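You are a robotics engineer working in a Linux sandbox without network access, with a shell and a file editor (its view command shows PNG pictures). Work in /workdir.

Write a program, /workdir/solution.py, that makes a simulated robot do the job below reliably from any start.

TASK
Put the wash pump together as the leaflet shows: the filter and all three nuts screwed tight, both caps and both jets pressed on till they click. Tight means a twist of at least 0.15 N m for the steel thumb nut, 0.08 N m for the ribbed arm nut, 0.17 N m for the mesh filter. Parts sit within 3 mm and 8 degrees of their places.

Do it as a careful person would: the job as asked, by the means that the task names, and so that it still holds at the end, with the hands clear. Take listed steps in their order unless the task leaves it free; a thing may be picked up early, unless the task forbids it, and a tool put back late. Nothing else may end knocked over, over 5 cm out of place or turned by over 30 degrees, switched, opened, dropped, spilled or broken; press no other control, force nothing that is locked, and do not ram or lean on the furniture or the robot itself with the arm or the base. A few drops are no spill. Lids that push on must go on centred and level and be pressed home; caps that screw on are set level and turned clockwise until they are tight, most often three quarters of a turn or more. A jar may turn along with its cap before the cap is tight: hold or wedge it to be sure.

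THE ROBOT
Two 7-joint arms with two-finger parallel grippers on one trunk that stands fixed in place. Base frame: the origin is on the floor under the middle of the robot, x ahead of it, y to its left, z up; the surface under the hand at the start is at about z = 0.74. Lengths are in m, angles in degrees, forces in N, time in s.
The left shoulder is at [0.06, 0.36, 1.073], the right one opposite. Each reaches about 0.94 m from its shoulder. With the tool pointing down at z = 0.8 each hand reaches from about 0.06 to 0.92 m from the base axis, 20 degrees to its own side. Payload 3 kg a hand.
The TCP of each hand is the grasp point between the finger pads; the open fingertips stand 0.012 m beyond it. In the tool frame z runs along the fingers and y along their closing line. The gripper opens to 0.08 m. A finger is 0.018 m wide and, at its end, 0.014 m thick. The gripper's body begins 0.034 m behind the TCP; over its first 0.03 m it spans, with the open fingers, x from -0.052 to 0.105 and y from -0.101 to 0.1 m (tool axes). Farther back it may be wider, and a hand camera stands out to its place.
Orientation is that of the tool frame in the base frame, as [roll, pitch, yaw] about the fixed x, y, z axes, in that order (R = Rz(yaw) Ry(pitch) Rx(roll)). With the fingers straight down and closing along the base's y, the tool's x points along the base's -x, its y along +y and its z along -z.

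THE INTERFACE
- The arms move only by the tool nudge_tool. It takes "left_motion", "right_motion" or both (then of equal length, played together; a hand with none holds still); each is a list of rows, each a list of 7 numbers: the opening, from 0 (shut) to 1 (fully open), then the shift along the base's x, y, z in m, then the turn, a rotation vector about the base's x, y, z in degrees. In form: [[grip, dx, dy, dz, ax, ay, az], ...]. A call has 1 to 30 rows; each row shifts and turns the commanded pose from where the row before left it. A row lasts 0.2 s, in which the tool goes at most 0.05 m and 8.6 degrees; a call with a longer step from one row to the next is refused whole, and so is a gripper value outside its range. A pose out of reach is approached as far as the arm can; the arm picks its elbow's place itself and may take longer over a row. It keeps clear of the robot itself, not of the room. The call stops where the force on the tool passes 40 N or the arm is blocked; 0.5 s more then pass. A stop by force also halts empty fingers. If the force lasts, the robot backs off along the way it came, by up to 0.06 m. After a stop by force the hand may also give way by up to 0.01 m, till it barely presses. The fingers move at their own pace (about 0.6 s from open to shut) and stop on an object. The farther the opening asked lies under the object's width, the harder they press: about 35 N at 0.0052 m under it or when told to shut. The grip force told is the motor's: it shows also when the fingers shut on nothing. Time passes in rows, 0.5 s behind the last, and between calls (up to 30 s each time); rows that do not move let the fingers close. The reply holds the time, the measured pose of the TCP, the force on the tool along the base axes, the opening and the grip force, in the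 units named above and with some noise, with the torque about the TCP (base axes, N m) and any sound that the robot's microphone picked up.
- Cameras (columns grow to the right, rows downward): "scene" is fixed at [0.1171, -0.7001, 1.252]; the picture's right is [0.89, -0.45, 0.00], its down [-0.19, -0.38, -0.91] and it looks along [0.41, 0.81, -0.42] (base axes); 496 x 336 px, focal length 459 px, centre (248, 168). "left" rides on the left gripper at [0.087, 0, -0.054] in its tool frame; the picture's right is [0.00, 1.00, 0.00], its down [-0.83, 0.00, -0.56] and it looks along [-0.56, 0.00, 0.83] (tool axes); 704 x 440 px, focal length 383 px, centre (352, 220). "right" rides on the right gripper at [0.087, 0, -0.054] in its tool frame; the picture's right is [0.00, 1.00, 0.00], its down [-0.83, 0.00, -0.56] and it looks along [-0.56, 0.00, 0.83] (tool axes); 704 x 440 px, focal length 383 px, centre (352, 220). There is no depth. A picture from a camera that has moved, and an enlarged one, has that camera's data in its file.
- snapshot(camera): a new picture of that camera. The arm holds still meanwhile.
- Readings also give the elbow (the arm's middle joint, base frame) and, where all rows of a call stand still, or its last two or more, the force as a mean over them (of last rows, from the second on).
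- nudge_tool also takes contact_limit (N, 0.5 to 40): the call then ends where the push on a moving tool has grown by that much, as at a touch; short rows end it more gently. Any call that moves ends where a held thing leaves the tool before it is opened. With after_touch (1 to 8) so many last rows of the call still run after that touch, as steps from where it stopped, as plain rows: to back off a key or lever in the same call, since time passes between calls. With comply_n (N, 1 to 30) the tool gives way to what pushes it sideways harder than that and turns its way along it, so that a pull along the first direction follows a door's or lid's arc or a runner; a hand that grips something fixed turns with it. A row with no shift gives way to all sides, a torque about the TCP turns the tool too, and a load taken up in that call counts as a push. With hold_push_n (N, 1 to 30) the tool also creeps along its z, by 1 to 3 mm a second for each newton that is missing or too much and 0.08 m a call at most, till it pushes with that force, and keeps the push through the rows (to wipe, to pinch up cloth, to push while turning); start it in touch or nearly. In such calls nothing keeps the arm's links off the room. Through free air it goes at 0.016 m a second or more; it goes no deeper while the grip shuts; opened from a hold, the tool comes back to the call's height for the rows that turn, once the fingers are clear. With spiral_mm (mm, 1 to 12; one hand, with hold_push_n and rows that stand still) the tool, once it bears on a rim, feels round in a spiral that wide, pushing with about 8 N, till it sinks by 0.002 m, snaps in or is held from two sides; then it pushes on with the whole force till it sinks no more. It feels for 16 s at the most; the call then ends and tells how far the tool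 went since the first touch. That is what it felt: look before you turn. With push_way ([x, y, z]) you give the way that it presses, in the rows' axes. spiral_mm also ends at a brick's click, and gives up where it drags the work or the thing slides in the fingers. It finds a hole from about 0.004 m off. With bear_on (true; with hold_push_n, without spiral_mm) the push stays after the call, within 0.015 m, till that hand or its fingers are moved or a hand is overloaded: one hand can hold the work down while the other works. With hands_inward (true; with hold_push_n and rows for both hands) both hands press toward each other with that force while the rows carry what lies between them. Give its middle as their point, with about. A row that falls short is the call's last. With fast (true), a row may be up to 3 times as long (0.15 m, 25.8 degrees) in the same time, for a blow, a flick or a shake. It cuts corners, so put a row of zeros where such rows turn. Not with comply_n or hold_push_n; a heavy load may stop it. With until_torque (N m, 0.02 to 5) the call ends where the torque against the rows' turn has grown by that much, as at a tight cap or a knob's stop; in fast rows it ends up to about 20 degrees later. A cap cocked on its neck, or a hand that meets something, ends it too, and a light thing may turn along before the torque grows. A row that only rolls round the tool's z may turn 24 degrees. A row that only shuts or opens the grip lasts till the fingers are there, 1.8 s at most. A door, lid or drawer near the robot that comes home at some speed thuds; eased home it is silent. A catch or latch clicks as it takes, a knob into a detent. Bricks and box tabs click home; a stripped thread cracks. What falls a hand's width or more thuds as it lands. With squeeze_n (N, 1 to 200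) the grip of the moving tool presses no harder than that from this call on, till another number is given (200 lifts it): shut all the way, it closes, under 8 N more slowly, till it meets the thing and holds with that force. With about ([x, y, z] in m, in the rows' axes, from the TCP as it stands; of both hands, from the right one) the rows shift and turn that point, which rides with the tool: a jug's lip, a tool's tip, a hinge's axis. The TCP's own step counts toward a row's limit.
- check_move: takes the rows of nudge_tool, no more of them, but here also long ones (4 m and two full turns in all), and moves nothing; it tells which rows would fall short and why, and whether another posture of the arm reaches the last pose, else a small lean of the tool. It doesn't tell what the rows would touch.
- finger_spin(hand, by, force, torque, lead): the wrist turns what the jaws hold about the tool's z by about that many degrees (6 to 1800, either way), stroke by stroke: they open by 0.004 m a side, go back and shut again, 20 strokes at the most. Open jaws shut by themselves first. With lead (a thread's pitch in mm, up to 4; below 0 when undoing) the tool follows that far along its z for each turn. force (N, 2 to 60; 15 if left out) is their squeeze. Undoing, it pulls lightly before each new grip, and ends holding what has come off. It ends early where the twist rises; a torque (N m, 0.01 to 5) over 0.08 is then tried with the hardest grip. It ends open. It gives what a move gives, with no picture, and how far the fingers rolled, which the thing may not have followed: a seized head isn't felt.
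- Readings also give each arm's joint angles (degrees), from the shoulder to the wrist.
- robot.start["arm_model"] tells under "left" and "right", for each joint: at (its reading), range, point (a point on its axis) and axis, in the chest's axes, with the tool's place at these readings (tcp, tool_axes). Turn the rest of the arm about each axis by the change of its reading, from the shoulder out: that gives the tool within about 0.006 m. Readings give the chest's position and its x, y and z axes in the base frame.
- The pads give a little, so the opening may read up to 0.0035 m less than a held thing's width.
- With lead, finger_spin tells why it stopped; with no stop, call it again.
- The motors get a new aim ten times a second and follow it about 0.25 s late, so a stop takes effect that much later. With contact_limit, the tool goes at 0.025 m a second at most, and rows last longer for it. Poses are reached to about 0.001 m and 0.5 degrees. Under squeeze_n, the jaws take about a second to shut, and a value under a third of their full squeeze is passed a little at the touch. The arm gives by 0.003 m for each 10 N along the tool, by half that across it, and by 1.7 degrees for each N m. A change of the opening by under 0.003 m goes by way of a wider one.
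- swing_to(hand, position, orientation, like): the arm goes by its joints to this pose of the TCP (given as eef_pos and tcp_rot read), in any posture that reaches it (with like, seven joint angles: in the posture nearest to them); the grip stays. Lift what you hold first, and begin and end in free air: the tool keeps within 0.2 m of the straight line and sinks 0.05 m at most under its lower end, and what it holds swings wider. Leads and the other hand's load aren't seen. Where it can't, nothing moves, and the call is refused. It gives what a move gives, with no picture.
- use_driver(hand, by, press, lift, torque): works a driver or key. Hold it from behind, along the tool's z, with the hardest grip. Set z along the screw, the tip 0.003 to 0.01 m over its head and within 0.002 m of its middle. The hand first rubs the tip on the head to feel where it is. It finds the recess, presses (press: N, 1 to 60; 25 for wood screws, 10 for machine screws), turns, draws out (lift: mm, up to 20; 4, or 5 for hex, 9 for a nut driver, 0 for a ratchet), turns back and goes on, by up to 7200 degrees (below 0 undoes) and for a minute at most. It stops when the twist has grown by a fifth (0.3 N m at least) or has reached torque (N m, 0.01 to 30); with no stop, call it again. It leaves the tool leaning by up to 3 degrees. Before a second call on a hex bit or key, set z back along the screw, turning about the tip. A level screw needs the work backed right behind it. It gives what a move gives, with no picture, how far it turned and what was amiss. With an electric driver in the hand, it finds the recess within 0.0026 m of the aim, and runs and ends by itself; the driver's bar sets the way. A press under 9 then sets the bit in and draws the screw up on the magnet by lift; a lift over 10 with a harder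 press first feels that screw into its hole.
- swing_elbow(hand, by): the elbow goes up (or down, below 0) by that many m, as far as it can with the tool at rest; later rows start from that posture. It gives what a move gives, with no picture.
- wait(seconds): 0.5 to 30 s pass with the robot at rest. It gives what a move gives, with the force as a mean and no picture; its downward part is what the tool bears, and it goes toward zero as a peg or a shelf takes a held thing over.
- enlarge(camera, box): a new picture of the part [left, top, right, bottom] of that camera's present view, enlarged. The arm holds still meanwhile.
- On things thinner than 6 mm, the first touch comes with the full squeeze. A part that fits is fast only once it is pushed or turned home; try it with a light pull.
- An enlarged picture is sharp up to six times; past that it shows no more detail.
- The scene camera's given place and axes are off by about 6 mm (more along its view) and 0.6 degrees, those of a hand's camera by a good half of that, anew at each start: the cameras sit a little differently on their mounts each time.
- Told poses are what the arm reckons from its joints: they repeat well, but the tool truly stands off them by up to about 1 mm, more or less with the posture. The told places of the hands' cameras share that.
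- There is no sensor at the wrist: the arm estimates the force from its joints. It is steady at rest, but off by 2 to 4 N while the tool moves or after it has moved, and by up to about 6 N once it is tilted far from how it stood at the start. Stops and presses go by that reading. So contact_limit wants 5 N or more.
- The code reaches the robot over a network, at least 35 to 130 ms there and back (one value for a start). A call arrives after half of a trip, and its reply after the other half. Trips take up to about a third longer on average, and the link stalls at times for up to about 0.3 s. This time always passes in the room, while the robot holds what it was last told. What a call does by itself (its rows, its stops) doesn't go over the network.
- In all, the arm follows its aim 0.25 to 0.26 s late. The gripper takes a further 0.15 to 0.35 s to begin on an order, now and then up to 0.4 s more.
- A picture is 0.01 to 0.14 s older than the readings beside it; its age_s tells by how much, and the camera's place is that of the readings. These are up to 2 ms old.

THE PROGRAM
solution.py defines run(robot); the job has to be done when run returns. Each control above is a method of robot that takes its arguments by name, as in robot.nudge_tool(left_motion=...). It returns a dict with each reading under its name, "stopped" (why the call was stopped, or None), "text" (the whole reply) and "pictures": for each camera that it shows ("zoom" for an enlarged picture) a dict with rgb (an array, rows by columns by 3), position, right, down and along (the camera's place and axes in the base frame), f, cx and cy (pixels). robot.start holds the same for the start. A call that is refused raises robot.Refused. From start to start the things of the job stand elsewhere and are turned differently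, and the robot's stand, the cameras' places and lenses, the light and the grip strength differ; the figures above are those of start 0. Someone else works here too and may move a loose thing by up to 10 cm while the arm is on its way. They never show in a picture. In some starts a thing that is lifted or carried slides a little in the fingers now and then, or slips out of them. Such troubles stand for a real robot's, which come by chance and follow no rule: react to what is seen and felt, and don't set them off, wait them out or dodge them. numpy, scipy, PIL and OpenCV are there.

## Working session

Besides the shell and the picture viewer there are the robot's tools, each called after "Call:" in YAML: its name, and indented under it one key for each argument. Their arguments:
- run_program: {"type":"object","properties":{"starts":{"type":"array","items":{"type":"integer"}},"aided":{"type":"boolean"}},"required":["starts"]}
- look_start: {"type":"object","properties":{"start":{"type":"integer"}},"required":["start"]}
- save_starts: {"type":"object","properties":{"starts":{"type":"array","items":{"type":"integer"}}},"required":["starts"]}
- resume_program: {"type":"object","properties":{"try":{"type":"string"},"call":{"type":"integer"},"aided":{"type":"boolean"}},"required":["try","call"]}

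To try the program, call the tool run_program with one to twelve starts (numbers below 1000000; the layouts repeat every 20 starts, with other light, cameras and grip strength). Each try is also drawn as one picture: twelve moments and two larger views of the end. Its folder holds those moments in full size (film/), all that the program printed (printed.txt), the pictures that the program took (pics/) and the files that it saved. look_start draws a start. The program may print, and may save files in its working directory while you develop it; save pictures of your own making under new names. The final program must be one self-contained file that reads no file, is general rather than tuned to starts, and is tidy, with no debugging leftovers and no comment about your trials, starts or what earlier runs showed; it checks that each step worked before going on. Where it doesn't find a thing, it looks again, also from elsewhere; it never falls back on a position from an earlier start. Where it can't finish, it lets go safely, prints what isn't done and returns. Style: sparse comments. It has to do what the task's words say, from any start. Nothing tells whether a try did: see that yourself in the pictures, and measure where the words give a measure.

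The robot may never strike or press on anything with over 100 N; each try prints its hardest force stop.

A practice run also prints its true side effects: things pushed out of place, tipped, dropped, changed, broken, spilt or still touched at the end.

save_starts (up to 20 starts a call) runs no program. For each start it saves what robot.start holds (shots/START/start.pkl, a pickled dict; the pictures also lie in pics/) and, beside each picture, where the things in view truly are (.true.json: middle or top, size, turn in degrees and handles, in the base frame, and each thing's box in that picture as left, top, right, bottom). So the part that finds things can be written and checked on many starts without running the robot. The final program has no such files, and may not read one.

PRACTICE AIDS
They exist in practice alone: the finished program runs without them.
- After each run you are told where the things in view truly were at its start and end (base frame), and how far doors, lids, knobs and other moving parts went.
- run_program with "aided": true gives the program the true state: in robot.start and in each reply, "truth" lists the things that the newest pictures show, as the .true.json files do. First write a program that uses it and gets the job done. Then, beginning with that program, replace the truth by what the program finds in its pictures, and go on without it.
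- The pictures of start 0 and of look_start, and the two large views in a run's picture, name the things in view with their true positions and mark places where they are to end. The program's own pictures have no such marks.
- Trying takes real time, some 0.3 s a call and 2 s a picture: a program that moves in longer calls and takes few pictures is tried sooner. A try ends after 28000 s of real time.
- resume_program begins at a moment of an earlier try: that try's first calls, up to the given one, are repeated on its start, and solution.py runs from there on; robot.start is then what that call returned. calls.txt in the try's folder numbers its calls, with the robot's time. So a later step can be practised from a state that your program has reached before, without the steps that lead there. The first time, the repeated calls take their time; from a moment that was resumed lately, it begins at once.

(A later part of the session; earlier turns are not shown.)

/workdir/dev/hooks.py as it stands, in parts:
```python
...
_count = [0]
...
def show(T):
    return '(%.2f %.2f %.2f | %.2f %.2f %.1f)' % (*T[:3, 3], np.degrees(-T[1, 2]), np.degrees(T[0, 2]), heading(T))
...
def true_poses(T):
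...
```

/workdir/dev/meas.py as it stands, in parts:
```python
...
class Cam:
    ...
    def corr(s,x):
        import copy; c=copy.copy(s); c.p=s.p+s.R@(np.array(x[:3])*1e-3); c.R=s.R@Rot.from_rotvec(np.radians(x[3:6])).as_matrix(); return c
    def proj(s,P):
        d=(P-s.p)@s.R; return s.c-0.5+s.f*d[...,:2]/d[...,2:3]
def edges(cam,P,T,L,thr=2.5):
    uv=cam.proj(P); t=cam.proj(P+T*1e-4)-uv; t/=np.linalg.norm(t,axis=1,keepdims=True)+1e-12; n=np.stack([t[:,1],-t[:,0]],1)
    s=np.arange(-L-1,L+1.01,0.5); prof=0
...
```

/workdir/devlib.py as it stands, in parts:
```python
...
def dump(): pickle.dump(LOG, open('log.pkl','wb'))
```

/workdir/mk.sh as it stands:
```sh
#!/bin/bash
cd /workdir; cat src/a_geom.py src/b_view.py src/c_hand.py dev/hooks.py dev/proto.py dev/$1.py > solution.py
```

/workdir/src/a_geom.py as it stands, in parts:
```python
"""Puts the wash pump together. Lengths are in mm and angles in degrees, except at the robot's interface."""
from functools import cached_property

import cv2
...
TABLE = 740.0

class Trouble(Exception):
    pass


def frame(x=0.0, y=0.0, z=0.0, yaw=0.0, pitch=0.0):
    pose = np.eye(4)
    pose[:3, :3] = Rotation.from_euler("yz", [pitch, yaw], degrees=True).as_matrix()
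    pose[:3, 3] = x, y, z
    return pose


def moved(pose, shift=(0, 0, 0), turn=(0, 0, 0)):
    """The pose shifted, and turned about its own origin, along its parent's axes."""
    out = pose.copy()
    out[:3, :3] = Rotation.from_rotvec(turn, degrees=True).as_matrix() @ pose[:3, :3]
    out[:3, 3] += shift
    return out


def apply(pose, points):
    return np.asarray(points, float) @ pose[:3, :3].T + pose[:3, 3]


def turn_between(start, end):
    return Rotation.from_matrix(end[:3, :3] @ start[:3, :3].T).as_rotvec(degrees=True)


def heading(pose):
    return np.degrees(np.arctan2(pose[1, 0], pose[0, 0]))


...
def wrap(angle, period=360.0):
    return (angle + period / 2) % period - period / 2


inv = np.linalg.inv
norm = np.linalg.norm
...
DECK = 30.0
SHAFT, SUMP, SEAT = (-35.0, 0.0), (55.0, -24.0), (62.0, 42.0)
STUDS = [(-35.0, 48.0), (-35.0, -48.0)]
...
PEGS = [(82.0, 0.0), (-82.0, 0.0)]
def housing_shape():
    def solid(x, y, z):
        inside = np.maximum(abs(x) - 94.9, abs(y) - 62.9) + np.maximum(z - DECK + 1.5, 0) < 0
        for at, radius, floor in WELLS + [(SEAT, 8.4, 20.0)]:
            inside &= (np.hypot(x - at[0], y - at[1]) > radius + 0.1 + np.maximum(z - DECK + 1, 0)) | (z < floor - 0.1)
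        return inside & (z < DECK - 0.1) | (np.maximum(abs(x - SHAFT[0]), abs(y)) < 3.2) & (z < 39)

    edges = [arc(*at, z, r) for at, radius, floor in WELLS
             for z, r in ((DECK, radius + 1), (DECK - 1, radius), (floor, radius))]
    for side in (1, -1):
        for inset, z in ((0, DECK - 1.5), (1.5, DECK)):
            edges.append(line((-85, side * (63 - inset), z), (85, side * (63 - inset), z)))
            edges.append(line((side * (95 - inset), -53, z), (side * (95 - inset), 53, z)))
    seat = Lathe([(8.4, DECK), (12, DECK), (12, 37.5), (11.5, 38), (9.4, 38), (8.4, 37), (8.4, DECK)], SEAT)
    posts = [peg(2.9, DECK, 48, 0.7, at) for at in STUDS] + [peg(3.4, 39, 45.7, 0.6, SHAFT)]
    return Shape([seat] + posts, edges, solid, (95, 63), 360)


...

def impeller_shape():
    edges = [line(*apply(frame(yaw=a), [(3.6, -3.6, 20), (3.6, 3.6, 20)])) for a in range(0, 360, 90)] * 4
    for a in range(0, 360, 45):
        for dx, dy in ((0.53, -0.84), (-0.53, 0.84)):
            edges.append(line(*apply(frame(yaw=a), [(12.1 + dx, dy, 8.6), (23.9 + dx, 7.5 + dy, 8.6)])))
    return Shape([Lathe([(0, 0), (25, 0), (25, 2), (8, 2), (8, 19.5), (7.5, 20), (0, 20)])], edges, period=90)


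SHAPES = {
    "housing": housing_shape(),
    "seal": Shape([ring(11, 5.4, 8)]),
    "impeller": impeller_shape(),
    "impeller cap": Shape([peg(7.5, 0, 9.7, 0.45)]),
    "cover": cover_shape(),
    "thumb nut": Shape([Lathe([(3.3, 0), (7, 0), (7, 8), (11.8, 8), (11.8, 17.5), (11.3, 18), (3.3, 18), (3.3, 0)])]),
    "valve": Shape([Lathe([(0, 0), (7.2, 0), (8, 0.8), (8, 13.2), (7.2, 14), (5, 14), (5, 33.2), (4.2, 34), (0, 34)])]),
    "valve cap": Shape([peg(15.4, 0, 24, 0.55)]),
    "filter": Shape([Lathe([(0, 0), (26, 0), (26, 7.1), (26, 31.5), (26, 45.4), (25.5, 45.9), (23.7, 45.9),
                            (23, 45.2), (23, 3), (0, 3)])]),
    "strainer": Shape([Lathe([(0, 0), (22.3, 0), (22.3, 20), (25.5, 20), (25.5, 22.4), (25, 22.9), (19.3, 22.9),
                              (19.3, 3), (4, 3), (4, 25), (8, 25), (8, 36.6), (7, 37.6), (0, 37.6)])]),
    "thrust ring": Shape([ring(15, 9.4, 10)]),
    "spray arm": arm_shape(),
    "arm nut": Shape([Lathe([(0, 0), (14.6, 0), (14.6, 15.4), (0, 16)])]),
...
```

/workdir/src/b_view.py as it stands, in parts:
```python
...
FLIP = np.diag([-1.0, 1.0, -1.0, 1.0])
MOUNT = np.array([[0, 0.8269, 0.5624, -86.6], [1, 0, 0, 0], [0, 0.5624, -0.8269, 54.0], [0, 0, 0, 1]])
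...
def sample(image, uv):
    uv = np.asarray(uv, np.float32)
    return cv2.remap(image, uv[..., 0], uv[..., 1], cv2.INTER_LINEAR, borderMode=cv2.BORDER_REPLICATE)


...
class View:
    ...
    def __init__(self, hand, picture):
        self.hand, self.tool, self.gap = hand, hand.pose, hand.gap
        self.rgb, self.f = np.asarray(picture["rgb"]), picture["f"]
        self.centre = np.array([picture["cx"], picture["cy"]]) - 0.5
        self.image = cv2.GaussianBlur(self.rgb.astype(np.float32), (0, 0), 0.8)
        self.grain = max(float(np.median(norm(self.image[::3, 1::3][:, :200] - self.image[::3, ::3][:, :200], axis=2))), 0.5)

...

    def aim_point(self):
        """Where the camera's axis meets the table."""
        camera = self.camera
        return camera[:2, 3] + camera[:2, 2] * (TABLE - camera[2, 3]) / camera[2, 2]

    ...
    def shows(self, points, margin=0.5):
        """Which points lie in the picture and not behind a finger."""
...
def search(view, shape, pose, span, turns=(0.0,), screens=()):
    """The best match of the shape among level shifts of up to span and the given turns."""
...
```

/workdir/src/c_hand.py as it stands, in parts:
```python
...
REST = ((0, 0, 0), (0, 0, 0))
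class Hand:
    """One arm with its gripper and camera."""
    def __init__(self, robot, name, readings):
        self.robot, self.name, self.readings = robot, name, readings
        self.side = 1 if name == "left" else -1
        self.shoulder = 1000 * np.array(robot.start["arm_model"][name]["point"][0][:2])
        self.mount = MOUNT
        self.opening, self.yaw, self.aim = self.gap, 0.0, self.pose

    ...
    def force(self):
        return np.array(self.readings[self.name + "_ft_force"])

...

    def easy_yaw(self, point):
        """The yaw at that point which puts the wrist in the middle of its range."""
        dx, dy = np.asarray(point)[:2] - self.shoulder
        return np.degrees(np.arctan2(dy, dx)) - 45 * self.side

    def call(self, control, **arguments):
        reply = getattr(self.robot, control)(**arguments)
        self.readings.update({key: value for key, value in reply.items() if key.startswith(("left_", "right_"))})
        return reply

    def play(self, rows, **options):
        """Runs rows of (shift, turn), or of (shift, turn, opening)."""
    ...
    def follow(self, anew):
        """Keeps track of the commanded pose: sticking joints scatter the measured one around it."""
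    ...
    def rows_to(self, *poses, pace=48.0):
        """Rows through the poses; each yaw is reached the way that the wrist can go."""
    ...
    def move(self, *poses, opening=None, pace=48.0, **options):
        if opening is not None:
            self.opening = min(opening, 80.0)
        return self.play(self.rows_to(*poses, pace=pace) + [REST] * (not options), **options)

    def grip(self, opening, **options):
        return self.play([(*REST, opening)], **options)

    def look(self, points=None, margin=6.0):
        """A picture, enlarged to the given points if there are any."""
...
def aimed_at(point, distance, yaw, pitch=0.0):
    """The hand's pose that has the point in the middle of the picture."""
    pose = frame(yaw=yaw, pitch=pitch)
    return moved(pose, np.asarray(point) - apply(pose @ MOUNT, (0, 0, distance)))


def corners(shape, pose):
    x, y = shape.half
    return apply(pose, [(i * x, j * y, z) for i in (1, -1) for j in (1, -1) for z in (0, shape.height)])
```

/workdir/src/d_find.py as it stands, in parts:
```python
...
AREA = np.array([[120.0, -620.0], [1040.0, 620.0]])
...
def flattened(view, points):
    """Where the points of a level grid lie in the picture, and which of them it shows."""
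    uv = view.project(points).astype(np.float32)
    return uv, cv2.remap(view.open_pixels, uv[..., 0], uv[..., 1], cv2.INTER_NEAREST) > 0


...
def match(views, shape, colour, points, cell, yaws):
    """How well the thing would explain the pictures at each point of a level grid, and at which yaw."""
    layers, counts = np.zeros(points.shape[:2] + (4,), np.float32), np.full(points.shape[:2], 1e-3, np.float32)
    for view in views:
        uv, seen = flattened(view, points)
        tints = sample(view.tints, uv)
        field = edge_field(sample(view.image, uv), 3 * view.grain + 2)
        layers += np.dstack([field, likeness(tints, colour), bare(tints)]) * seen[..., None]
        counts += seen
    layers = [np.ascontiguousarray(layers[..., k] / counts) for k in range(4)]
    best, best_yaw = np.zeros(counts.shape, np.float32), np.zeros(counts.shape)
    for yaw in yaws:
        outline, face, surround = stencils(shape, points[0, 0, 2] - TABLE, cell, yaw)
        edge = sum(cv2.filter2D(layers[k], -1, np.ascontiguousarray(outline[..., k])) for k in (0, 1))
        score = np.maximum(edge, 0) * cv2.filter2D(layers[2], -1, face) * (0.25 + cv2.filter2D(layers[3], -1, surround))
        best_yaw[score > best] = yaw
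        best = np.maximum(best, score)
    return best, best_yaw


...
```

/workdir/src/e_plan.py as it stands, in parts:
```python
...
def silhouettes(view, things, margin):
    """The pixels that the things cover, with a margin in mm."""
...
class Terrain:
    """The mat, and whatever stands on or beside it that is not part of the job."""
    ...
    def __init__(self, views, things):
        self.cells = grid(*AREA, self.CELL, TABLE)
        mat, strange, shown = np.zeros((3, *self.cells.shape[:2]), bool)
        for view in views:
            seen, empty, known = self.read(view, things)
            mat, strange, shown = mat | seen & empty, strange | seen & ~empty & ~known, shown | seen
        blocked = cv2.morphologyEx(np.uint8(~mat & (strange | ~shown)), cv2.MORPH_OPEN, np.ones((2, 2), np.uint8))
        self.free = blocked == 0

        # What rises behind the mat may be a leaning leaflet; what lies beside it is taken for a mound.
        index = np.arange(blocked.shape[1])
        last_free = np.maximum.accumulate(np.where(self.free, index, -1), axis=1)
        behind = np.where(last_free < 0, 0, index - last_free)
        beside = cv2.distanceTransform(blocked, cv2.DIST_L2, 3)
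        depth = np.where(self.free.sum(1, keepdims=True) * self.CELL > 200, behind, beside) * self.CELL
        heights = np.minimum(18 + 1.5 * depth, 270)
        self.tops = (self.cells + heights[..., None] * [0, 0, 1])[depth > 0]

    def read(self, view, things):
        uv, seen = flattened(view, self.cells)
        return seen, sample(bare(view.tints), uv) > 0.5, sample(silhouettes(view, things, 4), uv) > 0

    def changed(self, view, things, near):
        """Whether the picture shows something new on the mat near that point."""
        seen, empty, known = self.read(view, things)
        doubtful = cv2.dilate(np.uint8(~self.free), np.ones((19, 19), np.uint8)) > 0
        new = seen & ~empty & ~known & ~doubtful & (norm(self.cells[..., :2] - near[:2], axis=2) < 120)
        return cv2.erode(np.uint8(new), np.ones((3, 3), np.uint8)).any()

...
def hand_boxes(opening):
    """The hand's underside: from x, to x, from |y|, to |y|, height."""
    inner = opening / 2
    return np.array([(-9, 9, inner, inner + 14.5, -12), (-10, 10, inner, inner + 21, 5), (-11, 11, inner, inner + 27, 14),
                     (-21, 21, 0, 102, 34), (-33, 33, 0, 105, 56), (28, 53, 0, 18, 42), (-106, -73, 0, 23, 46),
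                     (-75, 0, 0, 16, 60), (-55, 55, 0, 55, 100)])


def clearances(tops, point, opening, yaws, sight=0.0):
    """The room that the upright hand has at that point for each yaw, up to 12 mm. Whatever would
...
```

View /tmp/m.png

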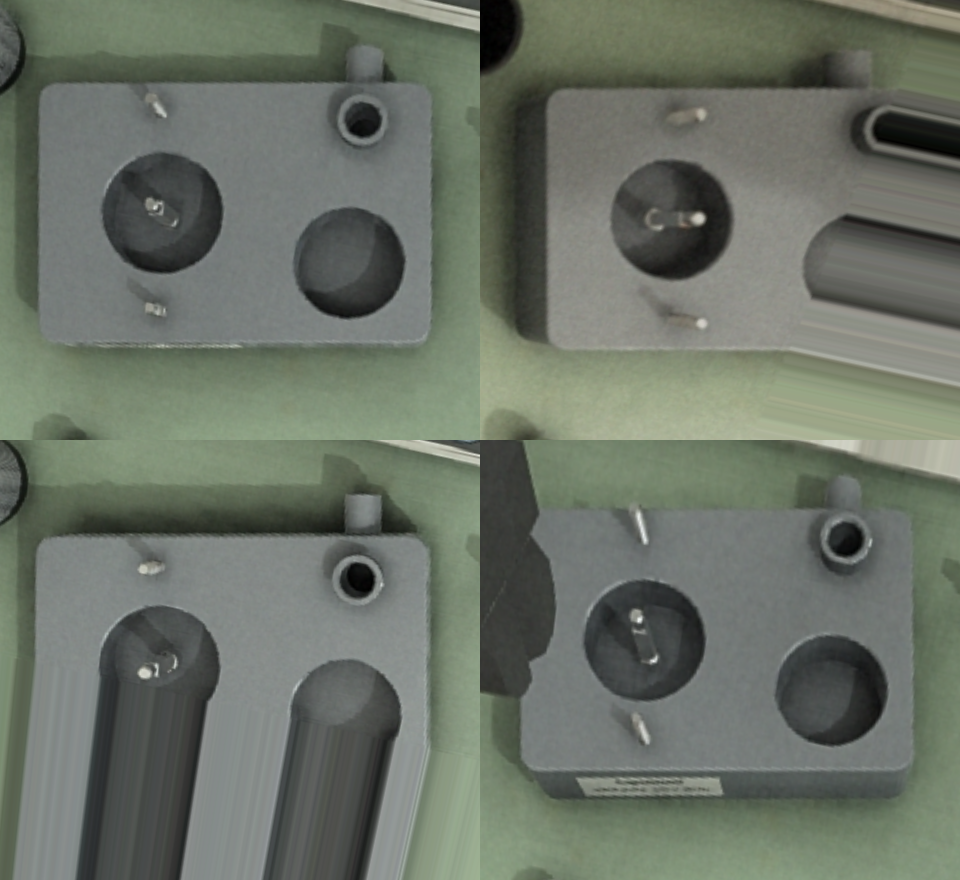

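```bash
cd /workdir && python3 - <<'E'
import re
p='src/a_geom.py'; s=open(p).read()
s=s.replace('''        return inside & (z < DECK - 0.1) | (np.maximum(abs(x - SHAFT[0]), abs(y)) < 3.2) & (z < 39)
''','''        shaft = (np.maximum(abs(x - SHAFT[0]), abs(y)) < 3.2) & (z < 39)
        outlet = (np.hypot(x - SEAT[0], z - 14) < 9) & (abs(y - 73) < 10)
        return inside & (z < DECK - 0.1) | shaft | outlet
''').replace("edges, solid, (95, 63), 360)","edges, solid, (95, 83), 360)")
s=s.replace('''from functools import cached_property
''','''import copy
import re
from dataclasses import dataclass
from functools import cached_property
''')
s=s.replace('''class Trouble(Exception):
    pass
''','''class Trouble(Exception):
    """A step went wrong and has to be tried anew."""
''')
s+='''

class Thing:
    def __init__(self, name, pose):
        self.name, self.shape, self.pose = name, SHAPES[name], pose

    def __iter__(self):
        return iter((self.shape, self.pose))

    @property
    def place(self):
        return self.pose[:3, 3]

    @property
    def tops(self):
        return apply(self.pose, self.shape.tops)

    def covers(self, point, margin):
        hull = cv2.convexHull(np.float32(self.tops[:, :2]))
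        return cv2.pointPolygonTest(hull, (float(point[0]), float(point[1])), True) > -margin
'''
open(p,'w').write(s)

p='src/b_view.py'; s=open(p).read()
s=s.replace('''        self.image = cv2.GaussianBlur''','''        self.masked = np.zeros(self.rgb.shape[:2], np.uint8)
        self.image = cv2.GaussianBlur''')
s=s.replace('''    def aim_point(self):''','''    def from_hand(self):
        """This view in the hand's own frame."""
        view = copy.copy(self)
        view.tool = np.eye(4)
        return view

    def aim_point(self):''')
open(p,'w').write(s)

p='src/d_find.py'; s=open(p).read()
s=s.replace('''        uv, seen = flattened(view, points)
        tints = sample(view.tints, uv)
''','''        uv, seen = flattened(view, points)
        seen &= sample(view.masked, uv) == 0
        tints = sample(view.tints, uv)
''')
open(p,'w').write(s)

p='src/c_hand.py'; s=open(p).read()
s=s.replace('''        self.mount = MOUNT
''','''        self.mount, self.calibrated, self.clicked = MOUNT, False, False
        self.rest = frame(380, 500 * self.side, TABLE + 320)
''')
s=s.replace('''key.startswith(("left_", "right_"))})
''','''key.startswith(("left_", "right_"))})
        for sound in re.findall(r"snap|pop", " ".join(re.findall(r"heard:.*", reply["text"]))):
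            self.clicked = sound == "snap"
''')
s=s.replace('''    def easy_yaw(self, point):''','''    def strain(self, point):
        """How unwillingly the arm works at that point."""
        distance = self.distance(point)
        return 0.004 * distance + 0.003 * max(distance - 730, 0) ** 2 + 0.001 * max(300 - distance, 0) ** 2

    def easy_yaw(self, point):''')
s=s.replace('''    def grip(self, opening''','''    def is_at(self, pose):
        return norm(self.position - pose[:3, 3]) < 4 and norm(turn_between(self.pose, pose)) < 3

    def swing(self, pose):
        angles = Rotation.from_matrix((pose @ FLIP)[:3, :3]).as_euler("xyz", degrees=True)
        self.call("swing_to", hand=self.name, position=(pose[:3, 3] / 1000).tolist(), orientation=angles.tolist())
        self.follow(True)

    def grip(self, opening''')
open(p,'w').write(s)

p='src/e_plan.py'; s=open(p).read()
s=s.replace('''        depth = np.where(self.free.sum(1, keepdims=True) * self.CELL > 200, behind, beside) * self.CELL
        heights = np.minimum(18 + 1.5 * depth, 270)
''','''        across = self.free.sum(1, keepdims=True) * self.CELL > 200
        depth = np.where(across, behind, beside) * self.CELL
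        heights = np.minimum(np.where(across, 18, -4) + 1.5 * depth, 270)
''')
s+='''

def safe_height(tops, pose, opening, load):
    """The height at which the hand, placed and turned like the pose, clears everything.
    load is the radius of what it holds and how far that hangs down."""
    tops = tops[norm(tops[:, :2] - pose[:2, 3], axis=1) < 140]
    x, y, z = apply(frame(yaw=-heading(pose)), tops - [*pose[:2, 3], 0]).T
    x0, x1, _, y1, low = np.vstack([hand_boxes(opening), (-load[0], load[0], 0, load[0], -load[1])]).T[..., None]
    under = (x > x0 - 15) & (x < x1 + 15) & (abs(y) < y1 + 15)
    return (z - low)[under].max(initial=TABLE + max(load[1], 12)) + 22
'''
open(p,'w').write(s)
E
cat > src/f_job.py <<'E'


# ---------------------------------------------------------------- the job

@dataclass
class Step:
    """Heights are those of the part's foot, in the frame of its base."""
    name: str
    base: str
    site: tuple
    entry: float            # where it first meets the base
    stop: float             # how far the hand lowers it
    home: float
    hold: float             # the height of the grasp point over the foot
    width: float
    squeeze: float
    snaps: bool = False
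    pitch: float = 0.0
    torque: float = 0.0
    spare: float = 6.0      # by how much the fingers open to let go


AXIS = (0.0, 0.0)
STEPS = [
    Step("seal", "housing", SHAFT, 46, 17.5, 12, 14.5, 22, 8, spare=3.5),
    Step("impeller", "housing", SHAFT, 46, 20, 20, 22.5, 16, 20),
    Step("impeller cap", "housing", SHAFT, 46, 41.2, 40, 14.5, 15, 25, snaps=True),
    Step("cover", "housing", SHAFT, 50, 30, 30, 54, 18, 25),
    *[Step("thumb nut", "housing", stud, 48, 40, 34, 20, 23.7, 32, pitch=1.0, torque=0.15) for stud in STUDS],
    Step("valve", "housing", SEAT, 38, 14, 14, 38, 10, 15),
    Step("valve cap", "housing", SEAT, 38, 32, 30, 22, 31, 35, snaps=True),
    Step("filter", "housing", SUMP, 30, 13, 10, 45, 52, 16, pitch=2.0, torque=0.17),
    Step("strainer", "filter", AXIS, 46, 26, 26, 38.5, 16, 15),
    Step("thrust ring", "cover", AXIS, 76, 40, 40, 14.5, 30, 18),
    Step("spray arm", "cover", AXIS, 76, 50, 50, 15, 34, 25),
    Step("arm nut", "cover", AXIS, 76, 69, 65, 17, 29.4, 13, pitch=1.5, torque=0.08),
    *[Step("jet", "spray arm", at, 17, 11.5, 10, 15, 16, 30, snaps=True) for at in PEGS],
]
YAWS = np.arange(-150.0, 151, 5)
TRIES = 5


def upright(pose, z=None):
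    return frame(pose[0, 3], pose[1, 3], pose[2, 3] if z is None else z, heading(pose))


class Job:
    def __init__(self, robot):
        readings = dict(robot.start)
        self.robot, self.hands = robot, [Hand(robot, name, readings) for name in ("right", "left")]
        self.hand, self.todo = self.hands[1], list(STEPS)
        self.pump, self.loose, self.mistaken = [], [], []
        self.terrain, self.surveys, self.stale = None, 0, True
        self.held, self.grasp, self.grasp_seen = None, None, None

    # ------------------------------------------------ getting about

    def tops(self, but=None):
        return np.vstack([self.terrain.tops] + [thing.tops for thing in self.pump + self.loose if thing is not but])

    def travel(self, goal, opening=None):
        """Goes up, across at a safe height and down to the goal."""
        hand, height = self.hand, TABLE + 150
        if self.terrain:
            load = (self.held.shape.half.max(), -self.grasp[2, 3]) if self.held else (0, 0)
            tops, pose, heights = self.tops(), hand.aim, []
            for shift, turn in [REST] + hand.rows_to(goal, pace=20):
                pose = moved(pose, shift, turn)
                heights.append(safe_height(tops, pose, max(hand.opening, opening or 0), load))
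            height = max(heights)
        start, end = (moved(pose, (0, 0, max(height - pose[2, 3], 0))) for pose in (hand.aim, goal))
        if start[2, 3] > hand.aim[2, 3] + 1:
            self.go(start)
        hand.follow(True)
        hand.opening = hand.opening if opening is None else opening
        self.check(hand.move(end))
        if not hand.is_at(end):
            self.go(moved(hand.aim, (0, 0, 50)))
            hand.swing(moved(end, (0, 0, 50)))
        if not hand.is_at(goal):
            self.go(goal, contact_limit=15)

    def go(self, goal, **options):
        self.check(self.hand.move(goal, **options))
        if not self.hand.is_at(goal):
            raise Trouble("the arm does not reach")

    def check(self, reply):
        if self.held and self.hand.gap < self.todo[0].width - 5:
            name, self.held = self.held.name, None
            raise Trouble(f"the {name} left the fingers")
        if reply["stopped"]:
            raise Trouble("the hand met something")

    def use(self, hand):
        if hand is not self.hand:
            self.travel(self.hand.rest)
            self.hand = hand

    # ------------------------------------------------ finding things

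    def survey(self):
        """Looks over the table with both hands, from other places each time."""
        y, yaw = [(200, 0), (150, -25), (230, 25)][self.surveys % 3]
        self.surveys += 1
        views = {}
        for hand in self.hands if not self.terrain else sorted(self.hands, key=lambda hand: hand is not self.hand):
            self.use(hand)
            views[hand] = []
            for x in (740, 570, 400):
                self.travel(aimed_at((x, y * hand.side, TABLE), 420, yaw * hand.side, 22), 80)
                views[hand].append(hand.look())
        self.find_housing(list(views.values()))
        for hand in reversed(self.hands):
            if not hand.calibrated:
                self.use(hand)
                self.calibrate()
        self.find_parts(list(views.values()))
        self.terrain = Terrain(sum(views.values(), []), self.pump + self.loose)
        self.stale = False

    def find_housing(self, groups):
        shape, found = SHAPES["housing"], []
        for views in groups:
            for _, pose in spot(views, "housing", 2):
                view = max(views, key=lambda view: view.shows(apply(pose, shape.edges[:, :3])).sum())
                found.append(self.match_housing(view, pose, 14, (-3, 0, 3, 177, 180, 183)))
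        pose, share = max(found, key=lambda match: match[1])
        if share < 0.35:
            raise Trouble("the housing is not to be seen")
        self.pump = self.pump or [Thing("housing", pose)]
        self.move_pump(upright(pose, TABLE))

    def match_housing(self, view, pose, span, turns):
        shape = SHAPES["housing"]

        def screens():
            return [(part.shape, pose @ inv(self.pump[0].pose) @ part.pose) for part in self.pump[1:]] + self.load(view)

        slack = (4, 4, 1, 0.15, 0.15, 1.5) if view.hand.calibrated else (5, 5, 5, 1, 1, 2)
        pose = search(view, shape, pose, span, turns, screens())
        return fit([view], shape, pose, slack, 2.5, screens())

    def move_pump(self, pose):
        change = pose @ inv(self.pump[0].pose)
        for thing in self.pump:
            thing.pose = change @ thing.pose

    def load(self, view):
        return [(self.held.shape, view.tool @ self.grasp)] if self.held else []

    def calibrate(self):
        """Finds how the camera sits on the hand, from views of the housing."""
        hand, housing, sights = self.hand, self.pump[0].pose, []
        middle = apply(housing, (0, 0, DECK))
        for turn, pitch, aside in ((100, 0, 0), (45, 22, 30), (10, 0, -30), (-30, -10, 30), (-80, 0, 0)):
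            yaw = hand.easy_yaw(middle) + hand.side * turn
            self.travel(aimed_at(middle, 215, yaw, pitch) @ frame(y=aside), 80)
            view = hand.look()
            pose, share = self.match_housing(view, housing, 14, (-2, 0, 2))
            if share > 0.45:
                sights.append((view.tool, inv(view.camera) @ pose @ frame(z=DECK)))

        def unpack(x):
            return moved(MOUNT, x[:3], x[3:6]), moved(housing, x[6:9], (0, 0, x[9]))

        def misfit(x):
            mount, pose = unpack(x)
            deck, out = pose @ frame(z=DECK), [x[:3] / 3, x[3:6] / 0.5, x[8:9]]
            for tool, seen in sights:
                seen = tool @ mount @ seen
                out += [(seen[:3, 3] - deck[:3, 3]) / 0.15, turn_between(deck, seen) / 0.08]
            return np.concatenate(out)

        result = least_squares(misfit, np.zeros(10))
        if len(sights) < 4 or np.std(result.fun) > 4:
            raise Trouble("the views of the housing do not agree")
        hand.mount, pose = unpack(result.x)
        hand.calibrated = True
        self.move_pump(pose)

    def find_parts(self, groups):
        names = [step.name for step in self.todo]
        for view in sum(groups, []):
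            view.masked = silhouettes(view, self.pump, 1)
        found = [(score, name, pose, views) for name in set(names) for views in groups for score, pose in spot(views, name)]
        self.loose = []
        for score, name, pose, views in sorted(found, key=lambda entry: -entry[0]):
            others = self.pump[:1] + self.loose + [thing for thing in self.mistaken if thing.name == name]
            if score > 0.08 and name in names and not any(other.covers(pose[:3, 3], 6) for other in others):
                names.remove(name)
                self.loose.append(Thing(name, pose))

    def sight(self, part, view, span):
        """Updates the pose of a part on the table; tells whether it is there."""
        shape = part.shape
        turns = {0: [0], 90: range(0, 90, 3), 180: (-6, -3, 0, 3, 6)}[shape.period]
        screens = [thing for thing in self.pump + self.loose if thing is not part and norm(thing.place - part.place) < 160]
        pose = search(view, shape, part.pose, span, turns, screens) if span else part.pose
        pose, share = fit([view], shape, pose, (3, 3, 0.4, 0.05, 0.05, 3 * bool(shape.period)), 2.0, screens)
        if share > 0.4:
            part.pose = upright(pose)
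        return share > 0.4

    def sight_pump(self, span):
        view = self.hand.look()
        pose, share = self.match_housing(view, upright(self.pump[0].pose), span, (-2, 0, 2))
        if share < 0.4:
            pose, share = self.match_housing(view, upright(self.pump[0].pose), 40, range(-20, 21, 4))
        if share < 0.4:
            raise Trouble("the housing is not where it was")
        self.move_pump(upright(pose))

    def sight_fitted(self, part, slack):
        """Measures a part of the pump; returns the share of its edges that were found."""
        view = self.hand.look(corners(*part), 8)
        screens = [thing for thing in self.pump if thing is not part] + self.load(view)
        pose, share = fit([view], part.shape, part.pose, slack, 2.0, screens)
        if share > 0.3:
            part.pose = pose
        return share

    # ------------------------------------------------ choosing hands and yaws

    def base(self, step):
        return next(thing for thing in self.pump if thing.name == step.base)

    def site(self, step, z):
        return apply(self.base(step).pose, (*step.site, z))

    def pick_yaw(self, hand, step, part):
        """The best yaw to take the part with, and its merit."""
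        easy = hand.easy_yaw(part.place)
        rooms = clearances(self.tops(part), part.place + [0, 0, step.hold], step.width + 12, easy + YAWS, part.shape.radius)
        if step.name == "spray arm":
            rooms -= 0.3 * np.maximum(abs(wrap(easy + YAWS - heading(part.pose), 180)) - 5, 0)
        merits = rooms - (YAWS / 90) ** 2 - hand.strain(part.place)
        return easy + YAWS[merits.argmax()], merits.max()

    def place_yaws(self, hand, step):
        """The yaws from which to fit the part, with the room at each; a screw needs room for its strokes."""
        point = self.site(step, min(step.stop, step.home + 3) + step.hold)
        yaws = hand.easy_yaw(point) + YAWS
        rooms = clearances(self.tops(), point, step.width + step.spare, yaws, 0 if step.pitch else 8)
        if step.pitch:
            rooms = np.lib.stride_tricks.sliding_window_view(np.pad(rooms, 6, constant_values=-9), 13).min(1)
        return yaws, rooms, rooms - (YAWS / 90) ** 2 - hand.strain(point)

    def sweep(self, step):
        """The first and the last yaw of a clockwise stroke."""
        yaws, rooms, merits = self.place_yaws(self.hand, step)
        enough = min(rooms[merits.argmax()], 6)
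        first = last = merits.argmax()
        for _ in range(12):
            first += rooms[min(first + 1, len(yaws) - 1)] >= enough
            last -= rooms[max(last - 1, 0)] >= enough
        return yaws[first] + 30, yaws[last] - 30

    def fetch(self, step):
        """Takes the step's part with a hand that can fit it; the other hand brings it near if need be."""
        for _ in range(2):
            parts = [thing for thing in self.loose if thing.name == step.name]
            if not parts:
                self.mistaken = []
                raise Trouble(f"no {step.name} is to be seen")
            fitting = {hand: self.place_yaws(hand, step)[2].max() for hand in self.hands}
            taking = {(hand, part): self.pick_yaw(hand, step, part)[1] for hand in self.hands for part in parts}
            fitter, taker, part = max(((fitter, *pair) for fitter in self.hands for pair in taking),
                                      key=lambda plan: fitting[plan[0]] + taking[plan[1:]] - 7 * (plan[0] is not plan[1]))
            self.use(taker)
            self.pick(step, part)
            if taker is fitter:
                return
            self.put_down(step)
        raise Trouble(f"no hand both takes and fits the {step.name}")

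    # ------------------------------------------------ taking and leaving

    def pick(self, step, part):
        hand = self.hand

        def above(height):
            return frame(*part.place[:2], part.place[2] + step.hold + height, yaw)

        yaw = self.pick_yaw(hand, step, part)[0]
        self.travel(above(110 - step.hold + part.shape.height / 2), step.width + 12)
        view = hand.look()
        if not self.sight(part, view, 12):
            self.mistaken.append(part)
            raise Trouble(f"the {step.name} is not where it was")
        if self.terrain.changed(view, self.pump + self.loose, part.place) and not self.fresh:
            raise Trouble("something has moved")
        yaw = self.pick_yaw(hand, step, part)[0]
        self.travel(above(part.shape.height + 32 - step.hold))
        for height, span in ((0, 4), (None, 0)):
            if not self.sight(part, hand.look(corners(*part), 8), span):
                raise Trouble(f"the {step.name} is not where it was")
            if height is not None:
                self.go(above(height), contact_limit=10)
        hand.grip(0, squeeze_n=step.squeeze)
        if not -4.5 < hand.gap - step.width < 1.5:
            hand.grip(step.width + 12)
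            raise Trouble(f"the fingers did not close on the {step.name}")
        self.loose.remove(part)
        self.held, self.grasp = part, inv(hand.pose) @ part.pose
        self.grasp[1, 3] = 0
        self.grasp_seen = self.see_grasp(self.grasp, (0,))[0]

    def see_grasp(self, grasp, drops):
        shape = self.held.shape
        view = self.hand.look(corners(shape, self.hand.pose @ grasp), 6).from_hand()
        slack = (0.7, 0.3, 0.7, 0.2, 0.5, 1.0 * bool(shape.period))
        fits = [fit([view], shape, moved(grasp, (0, 0, -drop)), slack, 1.5) for drop in drops]
        return max(fits, key=lambda match: match[1])

    def check_grasp(self):
        """Follows a part that has slid in the fingers."""
        seen, share = self.see_grasp(self.grasp_seen, (0, 2, 4))
        shift, turn = seen[:3, 3] - self.grasp_seen[:3, 3], turn_between(self.grasp_seen, seen)
        if share > 0.3 and (norm(shift) > 0.7 or norm(turn) > 1.5):
            self.grasp, self.grasp_seen = moved(self.grasp, shift, turn), seen

    def carrying(self, point, yaw):
        """The hand's pose that has the held part upright, with its foot at the point."""
        return frame(*point, yaw + heading(self.grasp)) @ inv(self.grasp)

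    def let_go(self, step):
        hand, part = self.hand, self.held
        part.pose, self.held = hand.pose @ self.grasp, None
        hand.grip(step.width + step.spare)
        return part

    def put_down(self, step):
        """Stands the held part on a free piece of the mat that both hands reach."""
        hand, shape, cells = self.hand, self.held.shape, self.terrain.cells
        room = self.terrain.room(self.pump + self.loose)
        far = np.max([norm(cells[..., :2] - other.shoulder, axis=2) for other in self.hands], axis=0)
        merit = np.minimum(room - shape.half.max(), 55) - 0.5 * np.maximum(far - 700, 0) - 0.02 * abs(cells[..., 0] - 450)
        spot = Thing(step.name, frame(*cells[np.unravel_index(merit.argmax(), merit.shape)]))
        yaws = hand.easy_yaw(spot.place) + YAWS
        merits = clearances(self.tops(), spot.place + [0, 0, step.hold], step.width + 12, yaws) - (YAWS / 90) ** 2
        for k, yaw in enumerate(yaws):
            spot.pose = frame(*spot.place, yaw + heading(self.grasp))
            cols, rows = np.int32((spot.tops[:, :2] - AREA[0]) / Terrain.CELL + 0.5).T
            merits[k] += min(room[np.clip(rows, 0, room.shape[0] - 1), np.clip(cols, 0, room.shape[1] - 1)].min(), 20)
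        yaw = yaws[merits.argmax()]
        self.travel(self.carrying(spot.place + [0, 0, 12], yaw))
        self.check_grasp()
        hand.move(self.carrying(spot.place - [0, 0, 2], yaw), pace=2, contact_limit=6)
        part = self.let_go(step)
        part.pose = upright(part.pose, TABLE)
        self.loose.append(part)

    # ------------------------------------------------ fitting

    def fitting_yaw(self, step):
        if step.pitch:
            return self.sweep(step)[0]
        yaws, _, merits = self.place_yaws(self.hand, step)
        period = self.held.shape.period
        if period:
            merits = merits - 50 * (abs(wrap(yaws + heading(self.grasp) - heading(self.pump[0].pose), period)) > 2.6)
        return yaws[merits.argmax()]

    def goal(self, step, z, yaw):
        if self.held.shape.period:
            yaw += wrap(heading(self.pump[0].pose) - yaw - heading(self.grasp), self.held.shape.period)
        return self.carrying(self.site(step, z), yaw)

    def depth(self, step):
        """The height of the held part's foot on its base."""
        return (inv(self.base(step).pose) @ self.hand.pose @ self.grasp)[2, 3]

    def insert(self, step):
        """Lowers the held part onto its place, as far as it goes without force."""
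        hand, base = self.hand, self.base(step)
        yaw = self.fitting_yaw(step)
        pump_top = max(thing.tops[:, 2].max() for thing in self.pump) - base.place[2]
        self.travel(self.goal(step, pump_top + 25, yaw))
        self.sight_pump(12)
        yaw = self.fitting_yaw(step)
        self.travel(self.goal(step, step.entry + 15, yaw))
        for attempt in range(3):
            self.sight_pump(3)
            if step.base == "spray arm":
                self.sight_fitted(base, (0.2, 0.2, 0.2, 0.2, 0.2, 3))
            self.check_grasp()
            self.go(self.goal(step, step.entry + 3, yaw))
            hand.clicked, self.unloaded = False, hand.force[2]
            hand.move(self.goal(step, step.stop - 0.7, yaw), pace=2, contact_limit=6)
            if attempt and self.depth(step) > step.stop + 2:
                hand.play([REST] * 3, hold_push_n=8, spiral_mm=2 + attempt)
                if self.depth(step) < step.entry - 2:
                    hand.move(moved(hand.aim, (0, 0, step.stop - 0.7 - self.depth(step))), pace=2, contact_limit=6)
            self.check({"stopped": None})
            if self.depth(step) < step.stop + 2:
                return
            self.go(moved(hand.aim, (0, 0, step.entry + 15 - self.depth(step))))
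            hand.follow(True)
        raise Trouble(f"the {step.name} does not go on")

    def press(self):
        """Pushes down, harder and harder, till it clicks."""
        hand = self.hand
        for _ in range(12):
            if hand.clicked or hand.force[2] - self.unloaded > 27:
                break
            hand.play([((0, 0, -1.2), REST[1]), REST, REST])
        hand.play([((0, 0, 0.25 * max(hand.force[2] - self.unloaded, 0)), REST[1])])
        return hand.clicked

    def press_with_fingertips(self, step, part):
        hand = self.hand
        yaws, _, merits = self.place_yaws(hand, step)
        top = self.site(step, step.stop + part.shape.height + 12)
        self.travel(frame(*top + [0, 0, 8], yaws[merits.argmax()]), 0)
        hand.clicked, self.unloaded = False, hand.force[2]
        hand.move(moved(hand.aim, (0, 0, -10)), pace=2, contact_limit=6)
        return self.press()

    def stroke(self, step, angle, lead=0.0, pace=24.0):
        """Rows that grip, turn clockwise, open and turn back."""
        count, sink = int(np.ceil(angle / pace)), ((0, 0, -lead / 2), REST[1])
        back = int(np.ceil(angle / 24))
        return ([(*REST, 0)] + [(REST[0], (0, 0, -angle / count))] * count + [sink, (*REST, step.width + step.spare)]
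                + [(REST[0], (0, 0, angle / back))] * back + [sink])

    def screw(self, step, part):
        hand = self.hand
        first, last = self.sweep(step)
        angle = first - last
        for _ in range(4):
            height = self.height(step, part)
            self.travel(frame(*self.site(step, height + step.hold), first), step.width + step.spare)
            for _ in range(int((height - step.home) / step.pitch * 360 / angle) + 2):
                lead = np.clip(height - step.home - 3, 0, step.pitch * angle / 360)
                height -= step.pitch * angle / 360
                self.check(hand.play(self.stroke(step, angle, lead), squeeze_n=step.squeeze))
            if self.inspect(step, part) < 0.6:
                return True
        return False

    def height(self, step, part):
        return (inv(self.base(step).pose) @ part.pose)[2, 3]

    def inspect(self, step, part):
        """Looks at a fitted part from above; returns how far it stands over its home."""
        hand = self.hand
        self.go(moved(hand.aim, (0, 0, part.shape.height + 45 - step.hold)))
        self.sight_pump(3)
        view = hand.look(corners(*part), 14)
        screens = [thing for thing in self.pump if thing is not part]
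        slack = (0.3, 0.3, 2, 0.5, 0.5, 2 * bool(part.shape.period))
        fits = [fit([view], part.shape, frame(*self.site(step, z), heading(part.pose)), slack, 1.5, screens)
                for z in np.arange(step.home, max(step.stop, step.home + 6) + 2, 2.0)]
        pose, share = max(fits, key=lambda match: match[1])
        if share < 0.3:
            self.pump.remove(part)
            raise Trouble(f"the {step.name} is not to be seen on the pump")
        part.pose = pose
        return self.height(step, part) - step.home

    def fit_part(self, step):
        hand = self.hand
        self.insert(step)
        clicked = step.snaps and self.press()
        if step.pitch:
            first, last = self.sweep(step)
            point = (hand.aim @ self.grasp)[:3, 3]
            hand.move(*(self.carrying(point, yaw) for yaw in np.linspace(first, last, 9)[1:]))
        part = self.let_go(step)
        self.pump.append(part)
        over = self.inspect(step, part)
        if step.snaps and not clicked:
            clicked = self.press_with_fingertips(step, part)
            over = self.inspect(step, part)
        if step.pitch:
            return self.screw(step, part)
        return over < 1.5 and clicked == step.snaps

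    def recover(self, step):
        hand = self.hand
        hand.follow(True)
        if self.held:
            self.put_down(step)
        self.stale = True

    def do(self, step):
        for _ in range(TRIES):
            try:
                self.fresh = self.stale
                if self.stale:
                    self.survey()
                self.fetch(step)
                return self.fit_part(step)
            except (Trouble, self.robot.Refused) as trouble:
                print(f"{step.name}: {trouble}")
                self.recover(step)
        return False

    def run(self):
        while self.todo and self.do(self.todo[0]):
            self.todo.pop(0)
        self.travel(self.hand.rest)
        print("Not done: " + ", ".join(step.name for step in self.todo) if self.todo else "The pump is put together.")


def run(robot):
    Job(robot).run()
E
cat > dev/log.py <<'E'

# ======== dev log
import traceback
T0 = time.time(); LOG = open('log.txt', 'w', buffering=1); CALLS = [0]; STATE = {}
def log(*a): print('%4d t%.0f' % (CALLS[0], STATE.get('clock', 0)), *a, file=LOG)
def say(*a): log(*a); print(*a)
_call = Hand.call
def call(h, control, **kw):
    try: r = _call(h, control, **kw)
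    except Exception as e:
        log('REFUSED', control, e); raise
    CALLS[0] += 1; STATE['clock'] = r['clock']
    if r.get('truth'): STATE['truth'] = r['truth']; STATE['tclock'] = r['clock']
    if control not in ('snapshot', 'enlarge'):
        extra = [l for l in r['text'].split('\n') if not l.startswith(('left_', 'right_', 'chest', 'clock', 'stopped', 'stops so')) and 'joints allow' not in l]
        rows = kw.get(h.name + '_motion', [])
        log('   ', h.name[0], control[:5], len(rows), {k: v for k, v in kw.items() if 'motion' not in k and k != 'hand'} or '', show(h.pose), 'gap %.1f/%.0f' % (h.gap, r[h.name + '_grip_force']), r[h.name + '_ft_force'], r[h.name + '_ft_torque'], (r['stopped'] or '')[:90], [e[:160] for e in extra] or '')
    return r
Hand.call = call
def truth(name, near=None):
    c = [(p, t) for t in STATE.get('truth', []) for n, p in true_poses([t]) if n == name]
    if not c: return '-'
    p, t = min(c, key=lambda c: norm(c[0][:3, 3] - near) if near is not None else 0)
    return 'TRUE(%.0f %.0f %.0f yaw %.0f tilt %.0f)' % (*p[:3, 3], heading(p), t['tilt'])
_fit2 = fit
def fit(views, shape, pose, slack, reach=2.0, screens=()):
    out, share = _fit2(views, shape, pose, slack, reach, screens)
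    name = [k for k, s in SHAPES.items() if s is shape][0]
    inhand = np.allclose(views[0].tool, np.eye(4))
    world = JOB[0].hand.pose @ out if inhand else out
    log('    fit#%d' % _count[0], name, show(out), '%.2f' % share, show(world) if inhand else '', truth(name, world[:3, 3]))
    return out, share
JOB = [None]
def traced(name, after=None):
    f = getattr(Job, name)
    def g(s, *a, **k):
        JOB[0] = s; log(name, *[getattr(x, 'name', '') for x in a])
        try: r = f(s, *a, **k)
        except Exception as e:
            log('  !', name, repr(e)); raise
        if after: after(s, r, *a)
        return r
    setattr(Job, name, g)
for n in ('survey', 'put_down', 'press_with_fingertips', 'screw'): traced(n)
traced('calibrate', lambda s, r: log('  mount', np.round(s.hand.mount[:3, 3] - MOUNT[:3, 3], 2), np.round(turn_between(MOUNT, s.hand.mount), 2)))
traced('find_parts', lambda s, r, g: [log('  found', t.name, show(t.pose)) for t in s.loose])
traced('pick', lambda s, r, *a: log('  grasp', show(s.grasp), 'seen', show(s.grasp_seen)))
traced('check_grasp', lambda s, r: log('  grasp', show(s.grasp), 'seen', show(s.grasp_seen)))
traced('insert', lambda s, r, step: log('  depth %.1f' % s.depth(step)))
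traced('press', lambda s, r: log('  clicked', r))
traced('inspect', lambda s, r, step, part: (log('  over %.2f' % r), STATE.__setitem__('over', r)))
_do = Job.do
def do(s, step):
    JOB[0] = s
    try: ok = _do(s, step)
    except Exception:
        say(traceback.format_exc()[-900:]); raise
    say('%s %s %s over %.1f call %d t%.0f real %.0f' % ('ok  ' if ok else 'FAIL', step.name, s.hand.name[0], STATE.get('over', 99), CALLS[0], STATE['clock'], time.time() - T0))
    pickle.dump(dict(todo=len(s.todo) - 1, pump=[(t.name, t.pose) for t in s.pump], loose=[(t.name, t.pose) for t in s.loose], terrain=s.terrain and s.terrain.__dict__, hand=s.hand.name,
                     mounts=[h.mount for h in s.hands]), open('state_%d.pkl' % CALLS[0], 'wb'))
    return ok or (GO_ON and any(t.name == step.name for t in s.pump))
Job.do = do
GO_ON = True
E
cat > build.sh <<'E'
#!/bin/bash
# ./build.sh        final program;  ./build.sh dev [extra.py ...]   with logs
cd /workdir
if [ "$1" = dev ]; then shift; cat src/*.py dev/hooks.py dev/log.py "$@" > solution.py; else cat src/*.py > solution.py; fi
python3 -c "import ast;ast.parse(open('solution.py').read())" && wc -l solution.py
E
chmod +x build.sh; ./build.sh dev; python3 -m pyflakes solution.py 2>&1 | head
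```

```text
1379 solution.py
python3.13: No module named pyflakes
```

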